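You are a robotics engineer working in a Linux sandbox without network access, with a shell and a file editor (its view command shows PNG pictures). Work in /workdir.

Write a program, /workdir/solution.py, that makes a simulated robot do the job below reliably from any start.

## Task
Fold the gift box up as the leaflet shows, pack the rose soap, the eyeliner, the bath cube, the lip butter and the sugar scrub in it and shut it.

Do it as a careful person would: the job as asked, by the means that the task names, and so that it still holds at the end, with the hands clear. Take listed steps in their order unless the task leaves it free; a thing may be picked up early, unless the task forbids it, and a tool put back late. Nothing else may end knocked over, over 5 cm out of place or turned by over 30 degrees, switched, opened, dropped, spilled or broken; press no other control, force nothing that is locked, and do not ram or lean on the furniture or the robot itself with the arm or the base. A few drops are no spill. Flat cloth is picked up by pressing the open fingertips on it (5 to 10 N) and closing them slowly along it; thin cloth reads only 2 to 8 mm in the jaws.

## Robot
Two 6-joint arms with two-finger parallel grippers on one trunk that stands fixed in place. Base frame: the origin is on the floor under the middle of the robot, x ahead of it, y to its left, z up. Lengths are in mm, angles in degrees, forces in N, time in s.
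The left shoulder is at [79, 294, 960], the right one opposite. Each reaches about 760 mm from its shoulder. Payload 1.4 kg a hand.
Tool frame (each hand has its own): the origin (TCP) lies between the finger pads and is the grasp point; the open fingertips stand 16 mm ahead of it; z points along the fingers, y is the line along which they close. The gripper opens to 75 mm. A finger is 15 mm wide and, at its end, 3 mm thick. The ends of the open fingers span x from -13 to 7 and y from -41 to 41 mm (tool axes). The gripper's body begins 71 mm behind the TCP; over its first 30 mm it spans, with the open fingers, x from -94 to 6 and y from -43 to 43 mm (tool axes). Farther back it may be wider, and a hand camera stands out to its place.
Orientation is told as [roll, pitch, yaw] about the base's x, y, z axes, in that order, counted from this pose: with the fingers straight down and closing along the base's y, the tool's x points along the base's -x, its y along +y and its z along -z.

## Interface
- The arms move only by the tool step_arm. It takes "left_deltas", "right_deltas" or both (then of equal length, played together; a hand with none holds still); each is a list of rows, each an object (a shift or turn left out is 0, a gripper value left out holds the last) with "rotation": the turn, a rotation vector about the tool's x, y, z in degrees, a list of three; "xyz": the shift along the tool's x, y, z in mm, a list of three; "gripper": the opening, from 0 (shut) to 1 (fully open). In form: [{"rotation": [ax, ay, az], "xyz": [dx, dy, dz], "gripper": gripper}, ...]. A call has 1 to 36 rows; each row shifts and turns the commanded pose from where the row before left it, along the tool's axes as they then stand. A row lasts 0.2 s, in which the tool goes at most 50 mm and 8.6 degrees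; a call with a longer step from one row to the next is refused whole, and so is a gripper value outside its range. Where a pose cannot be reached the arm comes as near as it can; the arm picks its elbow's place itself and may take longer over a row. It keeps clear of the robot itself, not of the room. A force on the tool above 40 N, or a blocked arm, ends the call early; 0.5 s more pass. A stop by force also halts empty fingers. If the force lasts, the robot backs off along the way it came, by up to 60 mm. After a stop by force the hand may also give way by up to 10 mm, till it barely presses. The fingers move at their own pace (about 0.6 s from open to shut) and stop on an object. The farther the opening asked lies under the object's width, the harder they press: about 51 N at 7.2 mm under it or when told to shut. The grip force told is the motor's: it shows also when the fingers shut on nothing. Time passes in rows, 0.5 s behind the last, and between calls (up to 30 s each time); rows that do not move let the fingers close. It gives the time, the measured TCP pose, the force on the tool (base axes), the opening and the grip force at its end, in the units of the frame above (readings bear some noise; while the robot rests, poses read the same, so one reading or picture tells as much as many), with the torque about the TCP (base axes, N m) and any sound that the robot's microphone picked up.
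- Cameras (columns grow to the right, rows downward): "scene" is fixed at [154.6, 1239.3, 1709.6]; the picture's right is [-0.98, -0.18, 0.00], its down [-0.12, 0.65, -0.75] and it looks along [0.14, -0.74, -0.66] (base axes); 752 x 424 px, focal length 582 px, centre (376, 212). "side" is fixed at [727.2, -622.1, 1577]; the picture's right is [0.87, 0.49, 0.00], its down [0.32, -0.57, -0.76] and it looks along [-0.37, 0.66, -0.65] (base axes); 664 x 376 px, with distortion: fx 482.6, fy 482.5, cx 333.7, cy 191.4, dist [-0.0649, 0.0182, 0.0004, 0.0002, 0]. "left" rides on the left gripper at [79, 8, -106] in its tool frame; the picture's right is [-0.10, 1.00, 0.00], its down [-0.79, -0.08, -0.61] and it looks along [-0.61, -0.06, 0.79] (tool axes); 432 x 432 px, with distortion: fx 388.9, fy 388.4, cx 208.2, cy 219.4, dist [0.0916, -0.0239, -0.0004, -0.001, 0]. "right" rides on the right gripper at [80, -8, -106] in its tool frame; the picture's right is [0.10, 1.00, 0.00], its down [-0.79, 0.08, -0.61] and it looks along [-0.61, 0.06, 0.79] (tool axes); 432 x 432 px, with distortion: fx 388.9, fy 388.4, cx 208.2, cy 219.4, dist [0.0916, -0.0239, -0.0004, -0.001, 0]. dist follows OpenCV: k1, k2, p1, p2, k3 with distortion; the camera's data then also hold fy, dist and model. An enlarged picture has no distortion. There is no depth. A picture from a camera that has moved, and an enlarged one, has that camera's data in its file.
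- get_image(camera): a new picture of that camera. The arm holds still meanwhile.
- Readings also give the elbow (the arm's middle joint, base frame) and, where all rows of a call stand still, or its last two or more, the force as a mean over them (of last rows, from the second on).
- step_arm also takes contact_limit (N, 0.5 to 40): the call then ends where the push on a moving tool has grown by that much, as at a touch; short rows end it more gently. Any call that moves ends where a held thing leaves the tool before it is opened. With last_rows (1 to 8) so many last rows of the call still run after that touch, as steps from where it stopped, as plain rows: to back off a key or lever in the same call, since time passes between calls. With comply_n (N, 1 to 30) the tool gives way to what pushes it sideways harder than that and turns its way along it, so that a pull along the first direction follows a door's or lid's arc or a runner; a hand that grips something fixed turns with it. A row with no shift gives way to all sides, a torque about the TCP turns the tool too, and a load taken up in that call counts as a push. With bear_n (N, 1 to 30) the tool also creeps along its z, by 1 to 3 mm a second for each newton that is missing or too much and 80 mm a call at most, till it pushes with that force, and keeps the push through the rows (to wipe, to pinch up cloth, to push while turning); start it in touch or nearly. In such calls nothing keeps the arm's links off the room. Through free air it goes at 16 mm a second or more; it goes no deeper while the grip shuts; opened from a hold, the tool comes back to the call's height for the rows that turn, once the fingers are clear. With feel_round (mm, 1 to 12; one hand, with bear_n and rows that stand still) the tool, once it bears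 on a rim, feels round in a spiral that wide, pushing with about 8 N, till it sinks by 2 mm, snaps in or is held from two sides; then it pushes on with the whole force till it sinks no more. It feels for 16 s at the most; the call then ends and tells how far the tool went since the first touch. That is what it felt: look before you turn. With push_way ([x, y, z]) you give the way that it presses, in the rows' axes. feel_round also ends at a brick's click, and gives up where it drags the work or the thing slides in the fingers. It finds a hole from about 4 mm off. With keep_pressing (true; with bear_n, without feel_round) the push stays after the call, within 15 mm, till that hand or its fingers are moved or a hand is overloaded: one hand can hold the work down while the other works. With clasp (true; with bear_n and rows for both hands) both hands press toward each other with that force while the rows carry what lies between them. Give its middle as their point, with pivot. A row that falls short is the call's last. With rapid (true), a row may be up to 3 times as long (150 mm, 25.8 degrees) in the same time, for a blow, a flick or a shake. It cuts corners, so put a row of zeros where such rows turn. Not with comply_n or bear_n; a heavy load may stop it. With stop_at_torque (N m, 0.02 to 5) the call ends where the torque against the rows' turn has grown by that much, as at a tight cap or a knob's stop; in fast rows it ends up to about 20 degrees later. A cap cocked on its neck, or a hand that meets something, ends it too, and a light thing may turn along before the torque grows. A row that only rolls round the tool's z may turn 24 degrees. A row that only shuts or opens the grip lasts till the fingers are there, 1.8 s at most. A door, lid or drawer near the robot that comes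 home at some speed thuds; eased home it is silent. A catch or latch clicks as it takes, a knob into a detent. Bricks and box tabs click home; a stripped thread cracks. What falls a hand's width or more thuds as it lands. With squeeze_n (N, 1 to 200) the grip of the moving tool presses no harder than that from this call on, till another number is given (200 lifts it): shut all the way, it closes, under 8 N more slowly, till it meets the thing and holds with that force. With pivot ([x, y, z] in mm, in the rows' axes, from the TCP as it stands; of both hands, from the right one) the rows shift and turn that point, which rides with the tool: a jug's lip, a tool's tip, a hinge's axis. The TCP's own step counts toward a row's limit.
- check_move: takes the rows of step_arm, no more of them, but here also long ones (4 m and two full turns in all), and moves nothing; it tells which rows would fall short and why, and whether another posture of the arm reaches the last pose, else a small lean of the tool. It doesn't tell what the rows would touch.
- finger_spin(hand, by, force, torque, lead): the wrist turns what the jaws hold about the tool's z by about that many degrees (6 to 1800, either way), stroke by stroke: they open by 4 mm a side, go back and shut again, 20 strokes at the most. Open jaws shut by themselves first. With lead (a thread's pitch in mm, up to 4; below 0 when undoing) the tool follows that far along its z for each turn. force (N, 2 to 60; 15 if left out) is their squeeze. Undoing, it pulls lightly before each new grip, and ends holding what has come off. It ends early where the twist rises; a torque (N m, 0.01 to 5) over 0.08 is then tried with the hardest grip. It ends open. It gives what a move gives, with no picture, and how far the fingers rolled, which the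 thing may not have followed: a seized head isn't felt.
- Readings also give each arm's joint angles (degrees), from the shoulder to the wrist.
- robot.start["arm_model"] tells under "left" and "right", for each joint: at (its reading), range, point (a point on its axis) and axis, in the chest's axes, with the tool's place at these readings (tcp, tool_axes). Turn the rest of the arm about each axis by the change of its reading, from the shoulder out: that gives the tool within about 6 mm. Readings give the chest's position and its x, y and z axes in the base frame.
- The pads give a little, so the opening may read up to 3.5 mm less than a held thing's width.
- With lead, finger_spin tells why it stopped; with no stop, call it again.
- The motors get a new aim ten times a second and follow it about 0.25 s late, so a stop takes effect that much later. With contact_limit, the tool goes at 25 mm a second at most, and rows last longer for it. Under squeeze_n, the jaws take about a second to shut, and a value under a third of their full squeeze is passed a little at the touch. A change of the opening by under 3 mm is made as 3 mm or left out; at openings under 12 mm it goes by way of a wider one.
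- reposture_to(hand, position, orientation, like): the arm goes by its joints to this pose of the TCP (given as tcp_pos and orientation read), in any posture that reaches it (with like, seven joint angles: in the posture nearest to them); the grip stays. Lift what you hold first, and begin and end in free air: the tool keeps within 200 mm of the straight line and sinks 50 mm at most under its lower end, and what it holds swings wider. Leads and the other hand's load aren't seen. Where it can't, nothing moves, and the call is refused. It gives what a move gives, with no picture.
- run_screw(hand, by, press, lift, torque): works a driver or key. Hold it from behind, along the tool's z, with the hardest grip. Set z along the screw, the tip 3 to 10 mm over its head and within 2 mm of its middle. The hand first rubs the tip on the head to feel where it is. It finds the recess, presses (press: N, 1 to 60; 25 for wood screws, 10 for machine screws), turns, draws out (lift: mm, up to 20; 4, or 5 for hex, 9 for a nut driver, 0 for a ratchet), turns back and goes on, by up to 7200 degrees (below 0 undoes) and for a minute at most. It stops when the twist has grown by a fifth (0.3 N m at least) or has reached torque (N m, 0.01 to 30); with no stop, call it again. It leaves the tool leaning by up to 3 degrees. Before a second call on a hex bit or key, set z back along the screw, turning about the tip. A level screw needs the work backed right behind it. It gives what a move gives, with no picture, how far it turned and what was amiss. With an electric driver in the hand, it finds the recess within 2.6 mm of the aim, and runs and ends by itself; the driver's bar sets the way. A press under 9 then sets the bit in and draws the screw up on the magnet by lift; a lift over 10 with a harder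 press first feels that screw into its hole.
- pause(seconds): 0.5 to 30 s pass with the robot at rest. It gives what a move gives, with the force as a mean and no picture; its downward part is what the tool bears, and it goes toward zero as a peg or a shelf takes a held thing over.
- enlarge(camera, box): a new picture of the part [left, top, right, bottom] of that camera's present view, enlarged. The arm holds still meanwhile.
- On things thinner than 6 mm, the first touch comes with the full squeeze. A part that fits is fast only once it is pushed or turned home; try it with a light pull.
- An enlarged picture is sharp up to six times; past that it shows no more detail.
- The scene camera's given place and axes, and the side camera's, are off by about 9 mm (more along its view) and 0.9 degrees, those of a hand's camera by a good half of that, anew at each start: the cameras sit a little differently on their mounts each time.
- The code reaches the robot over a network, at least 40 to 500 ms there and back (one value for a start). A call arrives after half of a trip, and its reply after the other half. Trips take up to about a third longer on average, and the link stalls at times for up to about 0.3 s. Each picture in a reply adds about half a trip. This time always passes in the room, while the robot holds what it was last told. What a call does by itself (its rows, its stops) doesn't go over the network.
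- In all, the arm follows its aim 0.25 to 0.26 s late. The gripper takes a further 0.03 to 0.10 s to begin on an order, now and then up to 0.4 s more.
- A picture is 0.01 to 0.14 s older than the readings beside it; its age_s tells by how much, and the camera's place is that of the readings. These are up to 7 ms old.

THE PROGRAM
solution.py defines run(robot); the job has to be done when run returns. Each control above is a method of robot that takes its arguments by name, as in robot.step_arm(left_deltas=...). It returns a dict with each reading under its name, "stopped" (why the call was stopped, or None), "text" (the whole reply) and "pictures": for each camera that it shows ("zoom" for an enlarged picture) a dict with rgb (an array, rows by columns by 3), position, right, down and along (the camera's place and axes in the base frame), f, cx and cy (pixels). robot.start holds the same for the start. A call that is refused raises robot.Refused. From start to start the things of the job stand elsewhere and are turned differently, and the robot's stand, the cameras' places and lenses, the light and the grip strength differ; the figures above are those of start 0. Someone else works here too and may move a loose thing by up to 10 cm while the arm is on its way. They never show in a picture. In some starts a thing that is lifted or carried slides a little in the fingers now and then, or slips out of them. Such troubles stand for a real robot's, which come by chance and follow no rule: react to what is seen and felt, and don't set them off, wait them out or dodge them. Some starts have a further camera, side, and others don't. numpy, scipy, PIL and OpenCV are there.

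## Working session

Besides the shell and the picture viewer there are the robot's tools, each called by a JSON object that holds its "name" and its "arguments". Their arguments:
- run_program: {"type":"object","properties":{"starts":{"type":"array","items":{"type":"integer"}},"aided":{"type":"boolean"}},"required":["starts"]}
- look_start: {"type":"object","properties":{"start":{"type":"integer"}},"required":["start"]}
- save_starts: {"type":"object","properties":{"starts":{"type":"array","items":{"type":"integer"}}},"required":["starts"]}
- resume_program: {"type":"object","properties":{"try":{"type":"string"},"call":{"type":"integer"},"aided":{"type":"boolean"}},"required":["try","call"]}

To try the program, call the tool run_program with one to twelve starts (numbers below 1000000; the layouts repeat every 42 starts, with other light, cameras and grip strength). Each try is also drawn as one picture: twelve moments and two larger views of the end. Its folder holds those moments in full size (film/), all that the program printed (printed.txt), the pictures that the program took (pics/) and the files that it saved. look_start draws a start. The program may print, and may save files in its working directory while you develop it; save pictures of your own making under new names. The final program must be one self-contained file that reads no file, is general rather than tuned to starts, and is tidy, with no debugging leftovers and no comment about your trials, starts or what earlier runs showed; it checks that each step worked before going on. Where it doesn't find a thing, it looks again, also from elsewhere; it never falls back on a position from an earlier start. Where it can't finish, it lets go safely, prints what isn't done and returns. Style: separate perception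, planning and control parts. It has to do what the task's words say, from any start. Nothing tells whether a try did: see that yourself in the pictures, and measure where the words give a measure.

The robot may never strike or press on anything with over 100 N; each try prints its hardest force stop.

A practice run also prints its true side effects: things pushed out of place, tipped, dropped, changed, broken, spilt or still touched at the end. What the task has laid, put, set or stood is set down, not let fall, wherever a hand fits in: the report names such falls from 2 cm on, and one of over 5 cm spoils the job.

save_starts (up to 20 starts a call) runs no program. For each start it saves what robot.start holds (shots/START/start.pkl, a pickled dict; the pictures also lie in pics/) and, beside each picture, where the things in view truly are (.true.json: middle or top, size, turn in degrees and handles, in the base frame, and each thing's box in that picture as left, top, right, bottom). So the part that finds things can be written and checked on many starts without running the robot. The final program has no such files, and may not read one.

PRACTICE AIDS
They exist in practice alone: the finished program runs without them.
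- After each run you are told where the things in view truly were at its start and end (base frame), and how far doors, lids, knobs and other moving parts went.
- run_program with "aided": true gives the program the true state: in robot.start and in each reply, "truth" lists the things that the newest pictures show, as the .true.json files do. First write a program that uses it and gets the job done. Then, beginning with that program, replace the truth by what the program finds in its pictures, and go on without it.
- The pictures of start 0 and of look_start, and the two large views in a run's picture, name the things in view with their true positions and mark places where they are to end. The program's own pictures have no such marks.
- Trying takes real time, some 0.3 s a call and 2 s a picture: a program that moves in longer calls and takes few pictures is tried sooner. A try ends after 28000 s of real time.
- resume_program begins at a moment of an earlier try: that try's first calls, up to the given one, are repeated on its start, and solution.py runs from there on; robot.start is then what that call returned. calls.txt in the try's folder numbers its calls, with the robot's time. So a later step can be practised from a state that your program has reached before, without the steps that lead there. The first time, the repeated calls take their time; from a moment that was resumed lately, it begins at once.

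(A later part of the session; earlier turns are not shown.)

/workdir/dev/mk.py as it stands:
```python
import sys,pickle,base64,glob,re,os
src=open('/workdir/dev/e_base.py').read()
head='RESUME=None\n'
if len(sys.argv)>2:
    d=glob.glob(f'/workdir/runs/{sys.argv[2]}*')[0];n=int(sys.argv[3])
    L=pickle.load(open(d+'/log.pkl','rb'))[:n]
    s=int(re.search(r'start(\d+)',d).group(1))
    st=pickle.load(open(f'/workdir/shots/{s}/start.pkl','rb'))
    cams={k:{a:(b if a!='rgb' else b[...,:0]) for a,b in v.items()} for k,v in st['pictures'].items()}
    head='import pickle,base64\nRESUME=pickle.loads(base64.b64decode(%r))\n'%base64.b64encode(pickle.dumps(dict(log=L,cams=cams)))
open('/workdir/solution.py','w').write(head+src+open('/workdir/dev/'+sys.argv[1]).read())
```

```bash
cd /workdir; cat src/m_job.py
```

```text
# ======================================================================================
# Control: looking and moving about
# ======================================================================================

FAINT_SIGHT, PLAIN_SIGHT = 0.45, 0.72


def moves_of(plan, work):
    if not plan.moves:
        raise Trouble(f"the hands find no room to {work}")
    return plan.moves


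class Worker:
    """Keeps the picture of the table up to date, and brings the hands to where they work."""

    def __init__(self, robot):
        self.belief = Belief()
        self.hands = Hands(robot, self.belief)
        self.gifts, self.leaflet, self.table = all_gifts(), None, None
        self.calibrated, self.busy, self.random = set(), set(), np.random.default_rng(0)

    @property
    def box(self):
        return self.belief.box

    @property
    def idle(self):
        return [side for side in SIGN if side not in self.busy]

    @property
    def world(self):
        return World(self.box, self.leaflet, [gift for gift in self.gifts if gift.place is not None],
                     {side: self.belief.model(side) for side in SIGN}, {side: self.hands.posture(side) for side in SIGN},
                     dict(self.hands.jaws), {side: 0 if side in self.calibrated else 20 for side in SIGN})

    def travel(self, side, posture, opening):
        for _ in range(3):
            path = self.world.route(side, posture, max(opening, self.hands.jaws[side]))
            if path and self.hands.travel(side, path, opening):
                return
            if not path and posture is not PARKED and OTHER[side] in self.idle:
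                self.park(OTHER[side])
        raise Trouble(f"the {side} arm finds no free way")

    def park(self, side):
        self.travel(side, PARKED, self.hands.jaws[side])

    def make_way(self, side, steps):
        """Park the other arm if it is idle and near some steps of this one."""
        world, other = self.world, OTHER[side]
        spheres = world.models[other].spheres(world.postures[other], JAWS)
        if other in self.idle and (between_arms(world.spheres(side, steps), spheres) - RADII).min() < 15:
            self.park(other)

    def go(self, side, step):
        self.make_way(side, [step])
        self.travel(side, self.belief.model(side).posture(step.pose, exact=True), step.opening)

    def approach(self, move):
        self.make_way(move.side, move.key_steps())
        self.go(move.side, move.hover)
        self.busy.add(move.side)

    def begin(self, move):
        self.approach(move)
        self.hands.settle(move.side, move.hover, 2.0)
        if not self.hands.move(move.side, move.steps[0]):
            raise Trouble(f"the {move.side} hand met something")

    def work(self, ways, **options):
        if not self.hands.insist(ways, **options):
            raise Trouble(f"the {' and '.join(ways)} hand was stopped")

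    def let_go(self, side, gap=0.0, way=UP * HOVER):
        """Stop pressing, open the jaws by a gap, and draw the hand back."""
        step = self.hands.step(side)
        if gap:
            step = replace(step, opening=min(self.hands.width(side) + gap, JAWS))
        self.hands.insist({side: [step, step, step] + step.line(step.shifted(way), 4)}, squeeze_n=200)
        self.busy.discard(side)

    def release(self):
        """Let go with each hand that is at work."""
        for side in sorted(self.busy):
            holding = self.hands.width(side) > self.hands.jaws[side] + 1.5
            self.let_go(side, 25 * holding, HOVER * unit(UP - self.hands.pose(side).axes[:, 2]))

    def withdraw(self):
        for side in SIGN:
            self.park(side)

    def look(self, name, reach=0.0):
        """Fit the box to a new picture; gives how well it fits."""
        frame = None if name in SIGN else self.belief.camera(self.hands.samples[name]).frame(self.box.corners(), 25 + reach / 2)
        return self.belief.update(self.hands.picture(name, frame), reach)

    def look_well(self, sides, distances, reach=0.0):
        """Look at the box from where one of some hands learns most."""
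        world, best = self.world, (-np.inf, None, None)
        for side in sides:
            for posture in lookouts(world, side, self.box.corners(), distances, self.random):
                gain = self.belief.promise(self.hands.samples[side].moved({**world.postures, side: posture}))
                best = max(best, (gain - 0.02 * world.effort(side, posture), side, posture), key=lambda option: option[0])
        if best[1] is None:
            return 0.0
        self.travel(*best[1:], JAWS)
        return self.look(best[1], reach)

    def inspect(self, reach=0.0):
        """Look at the box till its place and its creases are known. Creases that weren't worked on may stay hidden."""
        belief = self.belief
        worked = belief.doubts()[3:] > 3
        self.look("scene", reach)
        for attempt in range(8):
            if self.look_well(self.idle, (220, 380), reach) < GOOD_FIT:
                if attempt % 2:
                    reach = 110.0
                    belief.expect_place(self.box.place, 30, 10)
                    self.look("scene", reach)
            elif belief.doubts()[:3].max() < 2 and (belief.doubts()[3:] * (worked | (attempt < 3))).max() < min(3 + attempt, DOUBT):
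                return belief.drop_doubts()
        raise Trouble("the box can't be made out")

    def find_box(self):
        """Find the blank and the leaflet, and learn how the arms and cameras truly stand."""
        scene = self.hands.picture("scene")
        self.belief.mask(scene)
        self.leaflet = find_leaflet(scene, self.belief.camera(scene))[0]
        for name in ("scene", "left", "right"):
            view = scene if name == "scene" else self.hands.picture(name)
            if self.belief.find_blank(view) > 0.1 and self.belief.update(view) > GOOD_FIT:
                break
        else:
            raise Trouble("the blank can't be seen")
        for side in SIGN:
            if sum(self.look_well([side], (190, 330)) > GOOD_FIT for _ in range(5)) < 3:
                raise Trouble(f"the {side} camera can't make the blank out")
            self.calibrated.add(side)
            self.park(side)
        self.look("scene")
        later = self.hands.picture("scene")
        self.belief.mask(later)
        self.leaflet = max((find_leaflet(view, self.belief.camera(view)) for view in (scene, later)), key=lambda found: found[1])[0]


# ======================================================================================
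# Control: the gifts
# ======================================================================================

class Carrier(Worker):
    """Finds the gifts and carries them."""

    def sight(self, gift, view):
        self.belief.mask(view)
        return find_gift(view, self.belief.camera(view), gift, self.world)

    def spot(self, gift, view):
        """Take a gift's place from a picture if it plainly shows there."""
        score, place, level = self.sight(gift, view)
        if score > PLAIN_SIGHT:
            gift.found(place, level)
        return score > PLAIN_SIGHT

    def look_down(self, point):
        """A picture of a point from as steeply above as a hand can take it, or None."""
        world, options = self.world, []
        for side in self.idle:
            for posture in lookouts(world, side, [point], (210, 300), self.random):
                eye = world.models[side].pose(posture).at(LENS[side])
                if world.box.crossings(eye, point + grid((0, 0, 0), (25, 25, 0), (25, 25, 1))).min() > 0:
                    options.append((unit(eye - point)[2] - 0.002 * world.effort(side, posture), side, posture))
        if not options:
            return None
        _, side, posture = max(options, key=lambda option: option[0])
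        self.travel(side, posture, JAWS)
        return self.hands.picture(side)

    def seek(self, gift):
        """Find a gift with a hand's camera: where the scene camera shows it, where it last lay, then all around.

        What shows off the point looked at is looked at once more, from another side.
        """
        score, hint, _ = self.sight(gift, self.hands.picture("scene"))
        likely = [place for place in (hint if score > FAINT_SIGHT else None, gift.place) if place is not None]
        around = grid((440, -60, 0), (190, 280, 0), (127, 140, 1))
        around = around[np.argsort(np.linalg.norm(around - flat((likely or [self.box.at(0, -300)])[-1]), axis=1))]
        for point in likely + list(around):
            for _ in range(2):
                view = self.look_down(flat(point, TABLE_Z + 22))
                score, place, level = self.sight(gift, view) if view else (0, None, None)
                if score < FAINT_SIGHT:
                    break
                if score > PLAIN_SIGHT and np.linalg.norm((place - point)[:2]) < 30:
                    return gift.found(place, level)
                point = place
        raise Trouble(f"the {gift.name} can't be found")

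    def find_gifts(self):
        """Find the gifts that aren't packed; the black one last, as the others may be taken for it."""
        for gift in sorted(self.gifts, key=lambda gift: gift.hues is None):
            if gift.level == TABLE_Z:
                self.seek(gift)
        self.table = self.table or Table(self.box, self.leaflet, self.gifts)

    def recover(self):
        """See how things stand after a step has gone wrong."""
        self.withdraw()
        if self.table:
            self.belief.expect()
            self.inspect()
            with contextlib.suppress(Trouble):
                self.find_gifts()

    def reach_for(self, gift, goals, level):
        """Bring a hand over a gift, following it if it has been moved; gives the plan to carry it from there."""
        for _ in range(6):
            plan = plan_carry(self.world, gift, goals, level)
            if plan is None:
                raise Trouble(f"the hands find no way to carry the {gift.name}")
            grip, before = plan[0], gift.place
            self.make_way(grip.side, plan[2])
            self.go(grip.side, grip.lookout)
            seen = self.spot(gift, self.hands.picture(grip.side))
            if not seen:
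                self.seek(gift)
            if np.abs(gift.place - before).max() < 10 and (plan := best_carry(self.world, [(0, grip)], goals, level)):
                if not seen:
                    self.make_way(grip.side, plan[2])
                    self.go(grip.side, grip.lookout)
                return plan
        raise Trouble(f"the {gift.name} doesn't stay in its place")

    def carry(self, gift, goals, level):
        """Take a gift to one of some places, or back if the way is barred; set it down, and see where it lies."""
        grip, place, steps = self.reach_for(gift, goals, level)
        side, hands, around = grip.side, self.hands, grip.around(9)
        shut = replace(around, opening=0)
        self.busy.add(side)
        hands.move(side, around.shifted(UP * 24))
        hands.settle(side, around.shifted(UP * 24))
        gift.set_down = False
        if hands.move(side, around, 8) and hands.follow({side: [shut] * 2}, squeeze_n=14) and hands.width(side) > 10:
            if not hands.insist({side: steps[:-1]}):
                steps, place, level = steps[hands.progress::-1] + [shut], grip.place, gift.level
                hands.insist({side: steps[:-1]})
            if hands.width(side) > 10:
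                hands.touch(side, steps[-1])
                gift.place, gift.level, gift.set_down = place, level, True
        self.let_go(side, 9)
        hands.move(side, replace(grip, skew=0).lookout)
        if not self.spot(gift, hands.picture(side)):
            self.seek(gift)

    def clear(self, boxes, spheres):
        """Set the gifts aside that lie in the way of some work; gives those that have to stay."""
        for _ in range(2 * len(self.gifts)):
            errand = next_aside(self.world, self.table, in_the_way(self.gifts, boxes, spheres), boxes, spheres)
            if not errand:
                break
            self.carry(*errand)
        return in_the_way(self.gifts, boxes, spheres)

    def pack(self):
        """Lay each gift on its bed, where it is clear of the lid's flaps."""
        carries = dict.fromkeys(self.gifts, 0)
        while errand := next_to_pack(self.world, self.table, [gift for gift, count in carries.items()
                                                              if count < 6 and not bedded(self.box, gift, 9 + 3 * count)]):
            carries[errand[0]] += 1
            self.carry(*errand)
        for gift in self.gifts:
            if gift.level == TABLE_Z:
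                raise Trouble(f"the {gift.name} can't be laid in the box")


# ======================================================================================
# Control: the box
# ======================================================================================

class Folder(Carrier):
    """Folds the box and shuts it."""

    def arrange(self, planner, work):
        """Move the box, and the gifts in its way, till a planner finds good moves for some work; gives these."""
        fixed = []
        for attempt in range(6):
            world = self.world
            place, plan = best_place(world, self.table, planner, fixed)
            if place is None or attempt > 1 + len(fixed):
                crowded = planner(world)
                if crowded.moves and (attempt > 1 or crowded.cost < plan.cost + 8):
                    return crowded.moves
            spheres = [centres for move in moves_of(plan, work) for centres in world.spheres(move.side, move.key_steps())]
            staying = self.clear([self.box] if place is None else slide(self.box, place), spheres)
            if set(staying) - set(fixed):
                fixed = [gift for gift in self.gifts if gift in fixed + staying]
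            elif place is not None:
                self.slide(*moves_of(plan_slide(self.world, place), "slide the box"))
        raise Trouble(f"the hands find no room to {work}")

    def slide(self, move):
        side, steps = move.side, move.steps
        if steps[0].force.any():
            self.approach(move)
            rise = UP * self.hands.touch(side, steps[0].pressing(NO_FORCE))
            steps = [step.shifted(rise) for step in [steps[0].pressing(steps[0].force * UP)] * 2 + steps]
        else:
            self.begin(move)
            steps = [replace(steps[0], opening=0)] * 2 + steps[1:]
        self.work({side: steps}, squeeze_n=15)
        self.let_go(side, 26)
        self.belief.expect_place(move.boxes[-1].place, 15, 5)
        self.belief.expect()
        self.inspect()

    def hold(self, hold):
        side, step = hold.side, hold.steps[0]
        self.approach(hold)
        free = step.pressing(NO_FORCE)
        rise = UP * self.hands.touch(side, free)
        self.work({side: free.shifted(rise).line(step.shifted(rise), 4)[1:]})

    def stroke(self, flap, work):
        """Make one stroke at a flap, staying at its peak so that the crease sets, and see what it has done."""
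        hands = self.hands
        stroke, = self.arrange(lambda world: plan_stroke(world, flap), work)
        side = stroke.side
        self.approach(stroke)
        self.look(side)
        stroke = stroke.renewed(self.box)
        stroke = replace(stroke, hinge=stroke.hinge + UP * hands.touch(side, stroke.start))
        if hands.insist({side: stroke.press() + stroke.steps()}, squeeze_n=stroke.squeeze):
            hands.wait(stroke.seconds)
            hands.insist({side: stroke.release()}, squeeze_n=200)
        else:
            here = hands.step(side)
            opened = replace(here, opening=JAWS).shifted(UP * ((JAWS - here.opening) / 2 * abs(here.pose.axes[2, 1]) + 5))
            hands.insist({side: here.line(opened, 5) + opened.line(replace(stroke.hover, opening=JAWS), 6)}, squeeze_n=200)
        self.busy.discard(side)
        self.belief.expect({flap.creases[-1]: stroke.outcome})
        self.inspect()
        return stroke

    def fold(self, name, goal, least):
        """Bend a flap till it rests at its goal, or till more strokes would gain nothing."""
        flap, full_strokes = FLAPS[name], 0
        for _ in range(12):
            if flap.angle(self.box) >= (goal if full_strokes < 3 else least):
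                return
            full_strokes += self.stroke(flap, f"fold the {name} up").peak == flap.peak
        if flap.angle(self.box) < least:
            raise Trouble(f"the {name} doesn't stay up")

    def fold_sides(self):
        for name in sorted(SIDES, key=lambda name: plan_stroke(self.world, FLAPS[name]).cost):
            self.fold(name, 82, 76)

    def fold_ears(self):
        """Fold the four ears in. The inner wall's edge is eased off the table first, as there is no room for that later."""
        if max(self.box[ear] for ear in EARS[2:]) < 20:
            self.fold("inner", 14, 10)
        for ear in EARS:
            for attempt in itertools.count():
                if self.box[ear] > 72 - 4 * attempt:
                    break
                if attempt == 4:
                    raise Trouble(f"the {ear} doesn't stay in")
                self.push_ear(ear)

    def push_ear(self, ear):
        hold, push = self.arrange(lambda world: plan_ear(world, ear), f"fold the {ear} in")
        wall = PANELS[ear].parent
        self.hold(hold)
        self.begin(push)
        self.belief.expect({ear: (85, 20), wall: (self.box[wall] - 4, 3.5)})
        self.work({push.side: push.steps})
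        self.hands.wait(2)
        self.work({push.side: [step.pressing(NO_FORCE) for step in push.steps[-2:-7:-1]]})
        self.let_go(push.side)
        self.let_go(hold.side)
        self.inspect()

    def roll_front(self):
        """Fold the front wall up and roll it over the ears till its tabs sit in the floor's slots."""
        for attempt in itertools.count():
            if self.box["front"] > 82 and self.box["top"] + self.box["inner"] > 168:
                return
            if attempt == 3:
                raise Trouble("the front wall's tabs don't take")
            for name in SIDES:
                if self.box[name] < 82:
                    self.stroke(replace(FLAPS[name], peak=95), f"set the {name} upright")
            hold, roll = self.arrange(plan_roll, "roll the front wall")
            self.hold(hold)
            self.begin(roll)
            self.belief.expect({name: (angle, 3) for name, angle in zip(FRONT_WALL + SIDES, ROLL[-1][:3] + (88,) * 4)})
            locked = False
            try:
                for first, second in zip(roll.steps, roll.steps[1:]):
                    self.work({roll.side: first.line(second, 4)}, squeeze_n=30)
                self.let_go(hold.side)
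                locked = self.lock(roll.side, hold.side)
            finally:
                angles = ((90, 2), (90, 2), (90, 2)) if locked else ((55, 20), (30, 5), (68, 20))
                self.belief.expect(dict(zip(FRONT_WALL, angles)))
            self.let_go(roll.side, 30 if locked else 52)
            self.inspect()

    def lock(self, pinching, pressing):
        """Press the rolled wall's top down, easing and renewing the pinch on it, till the tabs click."""
        hands, clicks = self.hands, self.hands.clicks
        self.look(pressing)
        press, = moves_of(plan_one(self.world, ridge_presses(self.box, pressing)), "press the front wall home")
        self.approach(press)
        ridge = press.steps[0].shifted(UP * hands.touch(pressing, press.steps[0]))
        for force in (12, 22, 29, 35, 35, 37):
            if hands.clicks > clicks + 1:
                break
            hands.follow({pressing: [ridge.pressing(-force * UP)] * 4})
            if force > 20:
                hands.grip(pinching, 13, squeeze_n=200)
                hands.grip(pinching, 0)
        self.let_go(pressing)
        return hands.clicks > clicks

    def fold_lid_flaps(self):
        for name in WINGS:
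            self.fold(name, 83, 79)
        self.fold("tuck", 52, 42)

    def raise_back(self):
        """Lift the lid off the table by its tuck, then push the back wall upright."""
        for attempt in itertools.count():
            box = self.box
            if box["back"] > 37 - 2 * attempt:
                return
            if attempt == 5:
                raise Trouble("the back wall doesn't stay up")
            if swing(box) < 14:
                self.bend(*self.arrange(plan_lift, "lift the lid"), {"back": (20, 8), "lid": (4, 8), "tuck": (box["tuck"] - 3, 4)})
            else:
                self.bend(*self.arrange(plan_back, "push the back wall up"), {"back": (42, 8), "lid": (box["lid"] + 4, 10)})

    def bend(self, hold, move, outcome):
        self.hold(hold)
        self.begin(move)
        self.belief.expect(outcome)
        self.work({move.side: move.steps[:move.peak]}, squeeze_n=15)
        self.hands.wait(4)
        self.work({move.side: move.steps[move.peak:]})
        self.let_go(move.side, move.hover.opening, -60 * move.steps[-1].pose.axes[:, 2])
        self.let_go(hold.side)
        self.inspect()

    def shut(self):
        """Push the lid over and down while the other hand holds the box and guides the tuck in; see that it stays."""
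        for attempt in itertools.count():
            if swing(self.box) > 176:
                return
            if attempt == 3:
                raise Trouble("the lid doesn't stay shut")
            guide, push = self.arrange(plan_shut, "shut the lid")
            self.begin(guide)
            self.begin(push)
            self.belief.expect({"back": (55, 20), "lid": (40, 30), "tuck": (self.box["tuck"], 20)})
            for i in range(0, len(push.steps), 5):
                self.work({move.side: move.steps[i:i + 5] for move in (guide, push)})
            self.hands.wait(4)
            self.belief.expect({name: (90, 2) for name in ("back", "lid", "tuck") + WINGS})
            self.release()
            self.withdraw()
            self.hands.wait(30)
            self.inspect()


# ======================================================================================
# Control: the job
# ======================================================================================

def run(robot):
    folder = Folder(robot)
    tasks = [("find the box", folder.find_box), ("find the gifts", folder.find_gifts), ("fold the sides up", folder.fold_sides),
             ("fold the ears in", folder.fold_ears), ("roll the front wall", folder.roll_front),
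             ("fold the lid's flaps", folder.fold_lid_flaps), ("fold the back wall up", folder.raise_back),
             ("pack the gifts", folder.pack), ("shut the lid", folder.shut), ("draw the hands back", folder.withdraw)]
    for done, (_, task) in enumerate(tasks):
        for attempt in range(4):
            try:
                if attempt:
                    folder.recover()
                task()
                break
            except (Trouble, robot.Refused) as trouble:
                reason = trouble
                folder.release()
        else:
            print(f"Not done: {', '.join(name for name, _ in tasks[done:])}. Reason: {reason}.")
            return
    print("The box is folded, packed and shut.")
```

```bash
cd /workdir; cat src/d_views.py src/e_belief.py src/f_things.py
```

```text
# ======================================================================================
# Perception: pictures
# ======================================================================================

FINGER_CORNERS = np.array([[9, -2, 3], [9, 5, 3], [-9, -2, 3], [-9, 5, 3], [9, 29, -62], [-58, -2, -54], [-96, -2, -78],
                           [-96, 24, -78], [9, -2, -80], [9, 30, -80]], float)
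FINGERTIP = np.array([7.0, 1.5, 0.0])
PINK = np.array([1, -2, 1], np.float32)


def between(values, low, high, soft):
    """1 well inside a range, 0 well outside it."""
    return np.clip(np.minimum(values - low, high - values) / soft + 0.5, 0, 1)


class View:
    """A picture with what the robot's joints and jaws read when it was taken."""

    def __init__(self, name, picture, postures, openings):
        self.name, self.told, self.postures, self.openings = name, Camera.of(picture), postures, openings
        if name in SIGN:
            hand = hand_pose(name, postures[name])
            self.mount = Pose((self.told.position - hand.point) @ hand.axes, hand.axes.T @ self.told.axes)
        self.rgb = cv2.GaussianBlur(picture["rgb"].astype(np.float32), (0, 0), 0.8)
        self.tone = np.ascontiguousarray(self.rgb[..., 2])
        glare = np.clip((self.tone - 205) / 50, 0, 1) * (self.rgb[..., 0] > 242)
        self.pinkness = cv2.blur(np.log(self.rgb + 8) @ PINK + 0.2 * glare * (self.rgb[..., 1] < 0.93 * self.tone), (3, 3))
        relative = (self.rgb + 8) / cv2.GaussianBlur(self.rgb + 8, (0, 0), 4)
        self.detail = np.dstack([relative @ PINK, relative[..., 1]])
        self.free = np.ones_like(self.tone)

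    def camera(self, errors):
        """The camera as it truly stands, and the twist (turn, shift) by which each error moves it.

        A camera has six errors of its mount: shift and turn. A hand's camera has its arm's errors before these.
        """
        camera, twists = self.told, []
        if self.name in SIGN:
            model, posture = ArmModel(self.name, errors), self.postures[self.name]
            pose = model.pose(posture)
            camera, twists = camera.placed(pose.at(self.mount.point), pose.axes @ self.mount.axes), model.twists(posture)
        camera = camera.nudged(errors[-6:])
        twists += [[0, 0, 0, *axis] for axis in camera.axes.T]
        twists += [np.radians([*axis, *cross(camera.position, axis)]) for axis in camera.axes.T]
        return camera, np.array(twists)

    def moved(self, postures):
        """The view that this hand's camera would have with the arms in other postures, for planning."""
        view = copy.copy(self)
        view.postures = postures
        return view

    def mask_robot(self, camera, models):
        """Mark the pixels that the robot may cover."""
        self.free = np.ones_like(self.tone)
        for side, model in models.items():
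            if side == self.name:
                pose = model.pose(self.postures[side])
                for jaw in (-1, 1):
                    corners = (FINGER_CORNERS + Y * self.openings[side] / 2) * [1, jaw, 1] @ pose.axes.T + pose.point
                    outline = cv2.convexHull(camera.project(corners).astype(np.int32))
                    cv2.fillConvexPoly(self.free, outline, 0)
                    cv2.polylines(self.free, [outline], True, 0, 8)
                self.free[-int(0.2 * camera.size[1]):] = 0
                continue
            centres = model.spheres(self.postures[side], self.openings[side])
            for pixel, depth, radius in zip(camera.project(centres), camera.depth(centres), RADII):
                if depth > 40:
                    cv2.circle(self.free, pixel.astype(int), int((radius + 10) * camera.focal[0] / depth), 0, -1)

    def usable(self, camera, pixels):
        return camera.shows(pixels) & (sample_image(self.free, pixels) > 0.99)

    def contrast(self, edges, pixels, normals, shifts):
        """How well the picture shows some edges when they are shifted along their normals: about 1 where it does."""
        places = pixels[:, None] + shifts[..., None] * normals[:, None]
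        taps = np.array([[s * normals + t * normals[:, ::-1] * [1, -1] for t in (-2.5, 0, 2.5)] for s in (-1.3, 1.3)])
        before, after = sample_image(self.detail, places + taps[..., None, :]).mean(1)
        weights = np.stack([5 * (edges.kind != SHADE), edges.shade * np.choose(edges.kind, (2, 0, 3))], 1)
        card = between(sample_image(self.pinkness, places - 3.5 * normals[:, None]), 0.3, np.inf, 0.14)
        return ((before - after) * weights[:, None]).sum(-1) * card

    def fingertip(self, pixel):
        """The end of a finger that stands dark against the card near a pixel, or None."""
        left, top = np.maximum(np.round(pixel).astype(int) - 28, 0)
        tone, pinkness = (image[top:top + 56, left:left + 56] for image in (self.tone, self.pinkness))
        card = (pinkness > 0.33) & (tone > 75)
        if not card[:4].all() or card[:40, [0, -1]].mean() < 0.9:
            return None
        level = (np.median(tone[:4]) + tone.min()) / 2
        count, labels = cv2.connectedComponents((tone < level).astype(np.uint8))
        rows, columns = np.nonzero(labels)
        if count != 2 or not 6 < rows.min() < 44:
            return None
        end = rows < rows.min() + 4
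        return np.array([left + columns[end].mean(), top + rows.min() - 0.5])


def rim_points(corners, inset, count=14):
    """Pairs of points just inside and just outside a convex outline."""
    inside, outside = [], []
    for a, b in zip(corners, np.roll(corners, -1, 0)):
        along, inward = unit(b - a), corners.mean(0) - a
        inward = unit(inward - along * (inward @ along))
        points = a + np.outer((np.arange(count) + 0.5) / count, b - a)
        inside.append(points + inset * inward)
        outside.append(points - inset * inward)
    return np.vstack(inside), np.vstack(outside)


def outline_scores(view, camera, image, inside, outside, places, cap=1.0):
    """For each place of a rigid thing, how much higher the image is inside its outline than outside: -1 to 1."""
    a, b = (camera.project(put(points, places)) for points in (inside, outside))
    step = np.clip((sample_image(image, a) - sample_image(image, b)) / cap, -1, 1)
    return (step * view.usable(camera, a) * view.usable(camera, b)).mean(1)


def _edge_samples():
    """Rows of panel, point, outward direction and crease (0 for a cut edge), every 6 mm along all edges."""
    rows = []

    def add(name, line, outward_of, crease=0):
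        for a, b in zip(map(flat, line), map(flat, line[1:])):
            outward = unit(cross(b - a, UP))
            outward *= np.sign(outward @ outward_of(a))
            count = max(1, round(np.linalg.norm(b - a) / 6))
            rows.extend((INDEX[name], a + (b - a) * (i + 0.5) / count, outward, crease) for i in range(count))

    for name, panel in PANELS.items():
        middle = flat(np.mean(panel.outline, 0))
        for line in panel.cut:
            add(name, line, lambda point: point - middle)
        if panel.parent:
            add(name, panel.outline[:2], lambda point: -flat(panel.outward), INDEX[name])
            add(panel.parent, panel.outline[:2], lambda point: flat(panel.outward), INDEX[name])
    for slot in SLOTS:
        add("base", slot + slot[:1], lambda point: flat(np.mean(slot, 0)) - point)
    return [np.array(column) for column in zip(*rows)]


EDGE_PANEL, EDGE_POINT, EDGE_OUTWARD, EDGE_CREASE = _edge_samples()
BELOW = np.eye(len(NAMES), dtype=bool)  # BELOW[a, b]: panel b moves with the crease of panel a
for _name in NAMES[1:]:
    BELOW[:, INDEX[_name]] |= BELOW[:, INDEX[PANELS[_name].parent]]
OUTLINE, CUT_FACE, SHADE = range(3)


@dataclass
class Edges:
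    """Places where a camera should see a face of the card end: against the room, at a cut face, or against a darker face.

    The less a face looks upward, the darker it is; `shade` tells by how much the far side of an edge is darker.
    """
    panel: np.ndarray
    points: np.ndarray
    away: np.ndarray
    kind: np.ndarray
    shade: np.ndarray
    cut: np.ndarray

    @classmethod
    def of(cls, box, eye, panels=None):
        chosen = slice(None) if panels is None else panels[EDGE_PANEL]
        panel, cut = EDGE_PANEL[chosen], EDGE_CREASE[chosen] == 0
        inner = np.sign(box.in_panels(eye[None])[:, :, 2])
        faces = box.rotations[:, :, 2] * inner
        outward, face = np.einsum("nij,nj->ni", box.rotations[panel], EDGE_OUTWARD[chosen]), faces[panel]
        mitre = np.tan(np.radians(np.r_[0, np.clip(box.values[3:], 0, 110)] / 2))[EDGE_CREASE[chosen], None] * CARD / 2
        middle = box.carry(panel, EDGE_POINT[chosen]) - outward * mitre * np.where(inner[panel] > 0, 1, -0.4)
        sight = unit(eye - middle)
        facing, cut_seen = (face * sight).sum(1), (outward * sight).sum(1) * cut
        away = unit(outward * facing[:, None] - face * (outward * sight).sum(1, keepdims=True) + 1e-9)
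        near, far = middle + face * CARD / 2, middle - face * CARD / 2
        within = box.crossings(eye, near - 1.2 * away)
        beyond = box.crossings(eye, np.where(cut_seen[:, None] > 0, far, near) + away * (2.5 - cut[:, None]))
        open_air, gap = np.isinf(beyond.min(0)), beyond.min(0)
        shown = (within.argmin(0) == panel) & np.isfinite(within.min(0)) & ((gap > 0) | ~cut & (gap > -12))
        behind = np.where(open_air, 0, faces[beyond.argmin(0), 2].clip(0))
        shade, slot, strip = face[:, 2].clip(0) - behind, cut & (panel == 0), cut_seen > 0.35
        kind = np.select([slot, open_air, strip], [SHADE, OUTLINE, CUT_FACE], SHADE)
        shade = np.select([slot, strip], [1, face[:, 2].clip(0)], shade)
        first = shown & ((kind != SHADE) | (np.where(cut, np.abs(shade), shade) > 0.3))
        second = strip & ~slot & ~open_air & (gap > 1) & (box.crossings(eye, middle + outward).min(0) > -2)
        parts = ((panel, panel), (near, far), (away, -away), (kind, 0 * kind + CUT_FACE), (shade, behind), (cut, cut))
        return cls(*[np.concatenate([a[first], b[second]]) for a, b in parts])

    def only(self, keep):
        return Edges(*[values[keep] for values in vars(self).values()])

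    def seen(self, view, camera):
        """The edges that lie in the picture, their pixels and normals there, and how far they move there for each mm."""
        pixels = camera.project(self.points)
        keep = view.usable(camera, pixels) & (camera.depth(self.points) > 40)
        edges = self.only(keep)
        slopes = (camera.project(edges.points[:, None] + np.eye(3)) - pixels[keep, None]).transpose(0, 2, 1)
        normals = unit(np.einsum("nij,nj->ni", slopes, edges.away) + 1e-9)
        return edges, pixels[keep], normals, np.einsum("ni,nij->nj", normals, slopes)


def box_twists(box):
    """The twist by which each of the box's values moves the panels below it."""
    twists = [[0, 0, 0, *X], [0, 0, 0, *Y], np.radians([*UP, *cross(box.centre, UP)])]
    for name in NAMES[1:]:
        panel = PANELS[name]
        axis = box.rotations[INDEX[name]] @ cross(flat(panel.outward), UP)
        twists.append(np.radians([*axis, *cross(box.on(name, *panel.hinge), axis)]))
    return np.array(twists)


def twist_slopes(points, gradients, twists):
    """Change of measurements with given gradients when their points are moved by each twist."""
    return np.hstack([np.cross(points, gradients), gradients]) @ twists.T


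# ======================================================================================
# Perception: one estimate of the box and of the errors of arms and cameras
# ======================================================================================

MOUNT_SPREAD, MOUNT_PLAY = [2.5, 3.5, 5.5, 0.4, 0.4, 0.4], [0.15, 0.15, 0.15, 0.02, 0.02, 0.02]
ARM_SPREAD = [7.0, 5.0, 2.5, 0.45, 0.7, 0.6, 0.8, 0.8, 2.6, 1.3, 2.8] + MOUNT_SPREAD
ARM_PLAY = np.array([0.1, 0.1, 0.1, 0.01, 0.01, 0.1, 0.04, 0.04, 0.1, 0.1, 0.06] + MOUNT_PLAY)
FIXED_SPREAD = [6.0, 6.0, 10.0, 0.7, 0.7, 0.7]
FIXED_PLAY = np.array([0.3, 0.3, 0.5, 0.02, 0.02, 0.02])
BOX_VALUES = 2 + len(NAMES)
_ENDS = np.cumsum([0, BOX_VALUES] + 2 * [len(ARM_SPREAD)] + 2 * [len(FIXED_SPREAD)])
BLOCKS = {name: slice(*_ENDS[i:i + 2]) for i, name in enumerate(("box", "left", "right", "scene", "side"))}
EDGE_STEP = 0.3
GOOD_FIT = 0.6
DOUBT = 6.0
SWEEPS = {name: np.arange(-14 if "ear" in name else 0, 126, 2.0) for name in NAMES[1:] if name != "top"}
SWEEPS.update(front=np.arange(0, 100, 1.5), back=np.arange(0, 95, 0.8), lid=np.arange(-10, 96, 0.8))


class Belief:
    """Mean and covariance, refined with each picture by fitting the box's edges."""

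    def __init__(self):
        spread = [200, 200, 40] + [0.2] * (BOX_VALUES - 3) + 2 * ARM_SPREAD + 2 * FIXED_SPREAD
        self.mean, self.covariance = np.zeros(len(spread)), np.diag(np.square(spread))
        self.evidence, self.support = {}, {}

    @property
    def box(self):
        return Box(self.mean[:BOX_VALUES])

    def spread(self, name):
        return np.sqrt(self.covariance[Box.slot(name), Box.slot(name)])

    def model(self, side):
        return ArmModel(side, self.mean[BLOCKS[side]])

    def camera(self, view):
        return view.camera(self.mean[BLOCKS[view.name]])[0]

    def mask(self, view):
        view.mask_robot(self.camera(view), {side: self.model(side) for side in SIGN})

    def loosen(self, slots, spreads):
        self.covariance[slots, slots] += np.square(spreads)

    def expect_place(self, place, shift, yaw):
        self.mean[:3] = place
        self.loosen([0, 1, 2], [shift, shift, yaw])

    def expect_angle(self, name, angle, spread):
        slot = Box.slot(name)
        self.mean[slot] = angle
        self.covariance[slot], self.covariance[:, slot] = 0, 0
        self.loosen(slot, spread)
        self.evidence[name], self.support[name] = 0, 0

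    def expect(self, angles=None):
        """Allow for what a hand's work may have done to the box; `angles` gives mean and spread for some creases."""
        self.expect_place(self.box.place, 8, 3)
        self.evidence, self.support = {}, {}
        self.loosen(np.arange(3, BOX_VALUES), np.where(self.mean[3:BOX_VALUES] > 8, 0.7, 0.3))
        for name, (angle, spread) in (angles or {}).items():
            self.expect_angle(name, angle, spread)

    def drop_doubts(self):
        """Take the creases that no picture has shown to be as they were."""
        for name in NAMES[1:]:
            if self.spread(name) > 2.5:
                self.expect_angle(name, self.box[name], 2.5)

    def find_blank(self, view):
        """Search the whole table for the flat blank; tells how well it was found."""
        self.mask(view)
        camera = self.camera(view)
        points, outward = outline_of(Box.blank(0, 0, 0), UP * 1e5, None, 3)
        place, score = np.array([430.0, 200, 0]), 0
        for inset, reach, step in ((22, (240, 360, 180), (30, 30, 9)), (8, (32, 32, 9), (8, 8, 3))):
            places = grid(place, reach, step)
            scores = card_scores(view, camera, points, inset * outward, places)
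< truncated lines 297-304 >
...x is first searched for, as far as the doubt about it goes and `reach` beyond.
        """
        self.mask(view)
        block, play = BLOCKS[view.name], ARM_PLAY if view.name in SIGN else FIXED_PLAY
        size, known = len(self.mean), copy.deepcopy(self)
        state = np.concatenate([self.mean, 0 * play])
        state[:3] = self._search_place(view, reach)
        share = 0.0
        for radius in (12, 8, 5, None, 5, 3.5, 3, 3):
            camera, twists = view.camera(state[block] + state[size:])
            box = Box(state[:BOX_VALUES])
            if radius is None:
                state[:BOX_VALUES] = known._search_angles(view, camera, box).values
                continue
            prior = np.concatenate([known.mean, 0 * play])
            weights = linalg.block_diag(np.linalg.inv(known.covariance), np.diag(play**-2))
            edges, pixels, normals, gradients = Edges.of(box, camera.position, known.sure_panels()).seen(view, camera)
            if len(pixels) < 15:
                return 0.0
            offsets, found = self._nearest_steps(view, edges, pixels, normals, radius)
            slopes = np.zeros((len(offsets), len(state)))
            slopes[:, :BOX_VALUES] = twist_slopes(edges.points, gradients, box_twists(box))
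            slopes[:, 3:BOX_VALUES] *= BELOW[1:, edges.panel].T
            slopes[:, block] = slopes[:, size:] = -twist_slopes(edges.points, gradients, twists)
            noise = np.hypot(max(radius / 5, 0.6), np.linalg.norm(gradients, axis=1) * np.where(edges.cut, 0.55 - 0.3 * edges.shade, 0.9))
            tips = self._fingertip_terms(view, camera, twists, state)
            step = np.zeros_like(state)
            for _ in range(5):
                misfit = (offsets - slopes @ step) / noise
                trust = found / (1 + (misfit / 1.5)**2)**2 / noise**2 / 5
                information = weights + slopes.T @ (slopes * trust[:, None]) + tips[0]
                step = np.linalg.solve(information, slopes.T @ (trust * offsets) + tips[1] + weights @ (prior - state))
            state += step
            if radius <= 5:
                share = np.mean(found & (np.abs(misfit) < 2.5)) + 1e-6
        if share > GOOD_FIT:
            self.evidence, self.support = known.evidence, known.support
            self.mean, self.covariance = state[:size], np.linalg.inv(information)[:size, :size]
        return share

    def promise(self, view):
        """How much a view would tell: the gain in information, and more if it shows panels that are in doubt."""
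        block, box = BLOCKS[view.name], self.box
        camera, twists = view.camera(self.mean[block])
        self.mask(view)
        edges, _, _, gradients = Edges.of(box, camera.position).seen(view, camera)
        moving = twist_slopes(edges.points, gradients, box_twists(box))
        moving[:, 3:] *= BELOW[1:, edges.panel].T
        slopes = np.hstack([moving, -twist_slopes(edges.points, gradients, twists)]) / 2
        slots = np.r_[BLOCKS["box"], block]
        play = np.diag(np.r_[np.zeros(BOX_VALUES), ARM_PLAY if view.name in SIGN else FIXED_PLAY]**2)
        gain = np.linalg.slogdet(np.eye(len(slots)) + slopes.T @ slopes @ (self.covariance[np.ix_(slots, slots)] + play))[1]
        gain -= np.linalg.slogdet(np.eye(len(slots)) + slopes.T @ slopes @ play)[1]
        telling = (np.abs(moving[:, 3:]) > 0.25)[edges.cut].sum(0)
        return gain / 2 + 2 * np.tanh(telling / 20)[self.doubts()[3:] > 2].sum()

    def doubts(self):
        """The spread of the box's values, as far as it doesn't come from the errors of arms and cameras."""
        return np.sqrt(np.diag(np.linalg.inv(np.linalg.inv(self.covariance)[:BOX_VALUES, :BOX_VALUES])))

    def sure_panels(self, given=None):
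        doubtful = np.array([False] + [self.spread(name) > DOUBT and name != given for name in NAMES[1:]])
        return ~BELOW[doubtful].any(0)

    @staticmethod
    def _nearest_steps(view, edges, pixels, normals, radius):
        shifts = np.arange(-radius - 1, radius + 1.1, 0.5)
        contrast = view.contrast(edges, pixels, normals, shifts[None])
        best = np.clip((contrast * np.exp(-0.5 * (shifts / radius)**2)).argmax(1), 1, len(shifts) - 2)
        before, peak, after = (contrast[np.arange(len(best)), best + k] for k in (-1, 0, 1))
        fine = np.clip(0.5 * (before - after) / np.minimum(before - 2 * peak + after, -1e-6), -1, 1)
        return shifts[best] + 0.5 * fine + 0.2, peak > EDGE_STEP

    def _fingertip_terms(self, view, camera, twists, state):
        """What the fingertips in a hand's own picture tell about its camera's mount."""
        information, pull = np.zeros((len(state), len(state))), np.zeros(len(state))
        if view.name in SIGN and view.openings[view.name] > JAWS - 3:
            block = BLOCKS[view.name]
            pose = ArmModel(view.name, state[block] + state[len(self.mean):]).pose(view.postures[view.name])
            for jaw in (-1, 1):
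                tip = pose.at((FINGERTIP + Y * view.openings[view.name] / 2) * [1, jaw, 1])
                pixel = camera.project(tip)
                found = view.fingertip(pixel)
                if found is not None:
                    slopes = np.zeros((2, len(state)))
                    gradients = (camera.project(tip + np.eye(3)) - pixel).T
                    slopes[:, block.stop - 6:block.stop] = -twist_slopes(tip, gradients, twists[-6:])
                    trust = 0.2 / (1 + np.sum((found - pixel)**2) / 100)
                    information += trust * slopes.T @ slopes
                    pull += trust * slopes.T @ (found - pixel)
        return information, pull

    def _search_place(self, view, reach):
        camera, twists = view.camera(self.mean[BLOCKS[view.name]])
        box = self.box
        edges, _, _, gradients = Edges.of(box, camera.position, self.sure_panels()).seen(view, camera)
        if np.sum(edges.kind == OUTLINE) < 15:
            return box.place
        slopes = np.zeros((len(gradients), len(self.mean)))
        slopes[:, :3] = twist_slopes(edges.points, gradients, box_twists(box)[:3])
        slopes[:, BLOCKS[view.name]] = -twist_slopes(edges.points, gradients, twists)
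        doubt = np.sqrt(((slopes @ self.covariance) * slopes).sum(1)) / np.linalg.norm(gradients, axis=1)
        reach = min(reach + 2.5 * np.percentile(doubt, 80), 130)
        points, outward = outline_of(box, camera.position, self.sure_panels(), 2)
        place = box.place
        while reach > 3:
            step = max(reach / 6, 2)
            places = grid(place, (reach, reach, min(reach / 3.5, 25)), (step, step, step / 2.5))
            scores = card_scores(view, camera, points, (0.5 * step + 1.5) * outward, places)
            place = places[(scores * (1 - 0.1 * np.linalg.norm((places - place)[:, :2], axis=1) / reach)).argmax()]
            reach = 1.5 * step if step > 2 else 0
        return place

    def _search_angles(self, view, camera, box):
        """Try each crease that is in doubt through its range, and take the angle once the pictures so far agree on one.

        A crease also comes into doubt when the pictures lack its panel's edges.
        """
        for name, angles in SWEEPS.items():
            if not self.sure_panels()[INDEX[PANELS[name].parent]]:
                continue
            if self.spread(name) <= DOUBT:
                self.support[name] = self.support.get(name, 0) + edge_support(view, camera, box, np.array(NAMES) == name)
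                if self.support[name] > -6:
                    continue
                self.expect_angle(name, box[name], 15)
            panels = self.sure_panels(name)
            self.evidence[name] = self.evidence.get(name, 0) + np.array(
                [edge_support(view, camera, box.bent({name: angle}), panels, BELOW[INDEX[name]]) for angle in angles])
            whole, own = self.evidence[name].T
            scores = whole - np.minimum(((angles - box[name]) / self.spread(name))**2, 5)
            likely = scores > scores.max() - 4
            if own[scores.argmax()] > 4 and np.ptp(np.flatnonzero(likely)) < 11:
                angle = np.average(angles, weights=np.exp(scores - scores.max()) * likely)
                self.expect_angle(name, angle, 2.5 * (angles[1] - angles[0]))
                box = box.bent({name: angle})
        return box


def outline_of(box, eye, panels, stride):
    """Points on the box's outline against the room, and the directions out of it, in the box's own axes."""
    edges = Edges.of(box, eye, panels)
    edges = edges.only(np.flatnonzero(edges.kind == OUTLINE)[::stride])
    return box.local(edges.points) + UP * TABLE_Z, edges.away @ box.axes


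def card_scores(view, camera, points, outward, places):
    return outline_scores(view, camera, view.pinkness.clip(0.2, 0.5), points - outward, points + outward, places, 0.25)


def edge_support(view, camera, box, panels, part=None):
    """How many more of the edges of some panels a picture shows than it lacks."""
    edges, pixels, normals, gradients = Edges.of(box, camera.position, panels).seen(view, camera)
    shifts = np.outer(0.7 + 1.2 * np.linalg.norm(gradients, axis=1), np.linspace(-1, 1, 5))
    shown = np.clip(view.contrast(edges, pixels, normals, shifts).max(1) / (2 * EDGE_STEP), 0, 1) - 0.55
    return shown.sum() if part is None else (shown.sum(), shown[part[edges.panel]].sum())


# ======================================================================================
# Perception: the leaflet and the gifts
# ======================================================================================

def find_leaflet(view, camera):
    """Place of the leaflet's lower edge, and how well it was found."""
    image = np.log(view.rgb.min(2) + 20)
    place, score = np.array([700.0, 200, 0]), 0
    for inset, reach, step in ((25, (225, 400, 45), (25, 25, 7.5)), (10, (32, 32, 9), (8, 8, 3)), (5, (9, 9, 3), (3, 3, 1))):
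        places = grid(place, reach, step)
        scores = outline_scores(view, camera, image, *rim_points(LEAFLET, inset), places, 0.35)
        place, score = places[scores.argmax()], scores.max()
    return place, score


def likeness(view, gift):
    """An image that is about 1 higher on a gift than around it. Black is darker or less red than wood and card."""
    if gift.hues is None:
        return np.log(view.rgb + 10) @ np.float32([-2, 0, 1]) / 0.4
    hue, saturation, value = np.moveaxis(cv2.cvtColor(view.rgb / 255, cv2.COLOR_RGB2HSV), -1, 0)
    half = np.ptp(gift.hues) / 2
    return between(wrap(hue - np.mean(gift.hues)), -half, half, 8) * saturation * value / (value + 0.06) / 0.14


def open_to_view(view, camera, box, leaflet):
    """The pixels that are not hidden by the robot, the leaflet or the raised parts of the box."""
    free = view.free.copy()
    for corners in [put(LEAFLET, leaflet)] + [box.corners([name]) for name in NAMES]:
        if corners[:, 2].max() > TABLE_Z + 25 and camera.depth(corners).min() > 10:
            corners[:, 2] = np.maximum(corners[:, 2], TABLE_Z + 22)
            cv2.fillConvexPoly(free, cv2.convexHull(camera.project(corners).astype(np.int32)), 0)
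    return free


def gift_scores(gift, level, camera, image, free, places, inset):
    """How well the outline of a gift shows at each of some places, on opposite sides alike: at most 1.

    The image holds the likeness and the three colours. Mainly a gift's top shows its colour, as its sides mirror what
    it lies on; where glare hides that colour, any change of colour counts in part.
    """
    top, outward = (put(points, places) for points in gift.rim())
    outward[..., :2] -= places[:, None, :2]
    top[..., 2] = level + gift.size[2]
    outline = top - UP * gift.size[2] * (((top - camera.position) * outward).sum(-1, keepdims=True) < 0)
    outside = camera.project(outline + inset * outward)
    changes = np.array([sample_image(image, camera.project(rim - inset * outward)) for rim in (top, outline)]) - sample_image(image, outside)
    steps = np.maximum(np.tanh(1.5 * changes[..., 0]), 0.6 * np.tanh(3 * np.abs(changes[..., 1:]).max(-1) - 0.3))
    steps = np.average(steps, 0, (0.85, 0.15) if level > TABLE_Z or gift.hues is None else (0.6, 0.4))
    steps = np.where(camera.shows(outside) & (sample_image(free, outside) > 0.99), steps, 0.3)
    return 0.7 * np.minimum(steps, np.roll(steps, steps.shape[1] // 2, 1)).mean(1) + 0.3 * steps.mean(1)


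def lettering(view, camera, gift, place, level):
    """How plainly light letters show on a black gift's top, which tells it from a shadow or a gap: 0 to 1."""
    middle = put(grid((0, 0, level + gift.size[2]), (22, 3, 0), (1, 1, 1)), place)
    tones = np.log(sample_image(view.tone, camera.project(middle)) + 10)
    return np.interp(np.ptp(np.percentile(tones, (30, 95))), (0.1, 0.3), (0, 1))


def find_gift(view, camera, gift, world):
    """Where a gift most likely lies in a picture: how well it shows there, its place and its level.

    It counts in a place's favour if the gift last lay there.
    """
    image = np.dstack([likeness(view, gift), np.log(view.rgb + 10)]).astype(np.float32)
    free, others = open_to_view(view, camera, world.box, world.leaflet), world.without(gift)
    cells = np.stack(np.meshgrid(np.arange(130, 860, 5.0), np.arange(-520, 520, 5.0), [TABLE_Z + 12]), -1)[:, :, 0]
    pixels = camera.project(cells)
    seen = camera.shows(pixels) * (camera.depth(cells) > 40) * sample_image(free, pixels)
    values = sample_image(cv2.blur(image[..., 0], (5, 5)), pixels)
    near, around = (ndimage.gaussian_filter(values * seen, size) / (ndimage.gaussian_filter(seen, size) + 1e-6)
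                    for size in (gift.size[1] / 15, gift.size[1] / 5 + 2))
    blobs = (near - around) * seen
    peaks = (blobs == ndimage.maximum_filter(blobs, 9)) & (blobs > 0.15)
    best = 0.0, None, TABLE_Z
    for cell in cells[peaks][np.argsort(-blobs[peaks])[:4 if gift.hues else 12]]:
        place, level = flat(cell), FLOOR_Z if world.box.holds(cell) else TABLE_Z
        pixel = camera.depth(cell) / camera.focal[0]
        for inset, reach, step, sweep, turning in ((4, 0.45 * gift.size[0], 4, 90, 10), (2.5, 6, 2, 12, 4), (1.8, 2.1, 0.7, 4, 1)):
            places = grid(place, (reach, reach, 0 if gift.round else sweep), (step, step, turning))
            scores = gift_scores(gift, level, camera, image, free, places, max(inset, 1.6 * pixel))
            weights = np.exp(100 * (scores - scores.max())) * (np.abs(places[:, 2] - places[scores.argmax(), 2]) < 25)
            place = weights @ places / weights.sum()
            if scores.max() < 0.4:
                break
        score = scores.max() * (1 if gift.hues else 0.65 + 0.35 * lettering(view, camera, gift, place, level))
        if gift.place is not None and np.linalg.norm((place - gift.place)[:2]) < 15:
            score += 0.2
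        if score > best[0] and others.beyond_things(flat(place, level + 18)) > 6:
            best = score, place, level
    return best
```

```bash
cd /workdir; cat dev2/mk.py dev2/all.py; cat tmp/ed.py; cat tmp/lg.sh; ls runs | tail -30
```

```text
import sys,pickle,glob
src=''.join(open(f).read() for f in sorted(glob.glob('/workdir/src/*.py')))
if len(sys.argv)>1:
    res=None
    if len(sys.argv)>2:
        d=[f'/workdir/runs/{sys.argv[2]}']
        M=pickle.load(open(d[0]+'/dev.pkl','rb'))['marks'];n=int(sys.argv[3]);res=(n,M[n])
    src+=open('/workdir/dev2/harness.py').read()+'RESUME=%r\n'%(res,)+open('/workdir/dev2/common.py').read()+open('/workdir/dev2/'+sys.argv[1]).read()
open('/workdir/solution.py','w').write(src);compile(src,'s','exec')
run = whole(TASKS[:2] if RESUME else ())
def ed(f,*pairs):
    p='/workdir/src/%s.py'%f if '/' not in f else '/workdir/'+f;s=open(p).read()
    for a,b in zip(pairs[::2],pairs[1::2]):
        assert a in s,(f,a); s=s.replace(a,b)
    open(p,'w').write(s)
def between(f,a,b,new):
    p='/workdir/src/%s.py'%f if '/' not in f else '/workdir/'+f;s=open(p).read();i=s.index(a);j=s.index(b,i) if b else len(s)
    open(p,'w').write(s[:i]+new+s[j:])
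#!/bin/bash
# lg.sh run from to : compact log between marks
awk -v a="MARK $2" -v b="MARK $3" 'index($0,a){f=1} f{print} index($0,b){if(f)exit}' runs/$1/log.txt | grep -v "look\|sight\|  mark" | sed -E "s/ (${4:-lbe|lfe|rbe|rfe|fro|inn|top|ls|rs})=[-0-9]+(\([-+0-9]+\))?//g" | grep -v " touch\| move \| carry" | cut -c1-170
046_start4
047_start4
048_start1
048_start12
048_start18
048_start21
048_start37
048_start41
049_start21
050_start42
050_start43
050_start44
050_start53
050_start54
050_start55
050_start56
050_start65
050_start68
050_start75
050_start77
050_start79
051_start42
051_start53
051_start54
051_start65
052_start42
052_start43
052_start44
052_start54
052_start65
```

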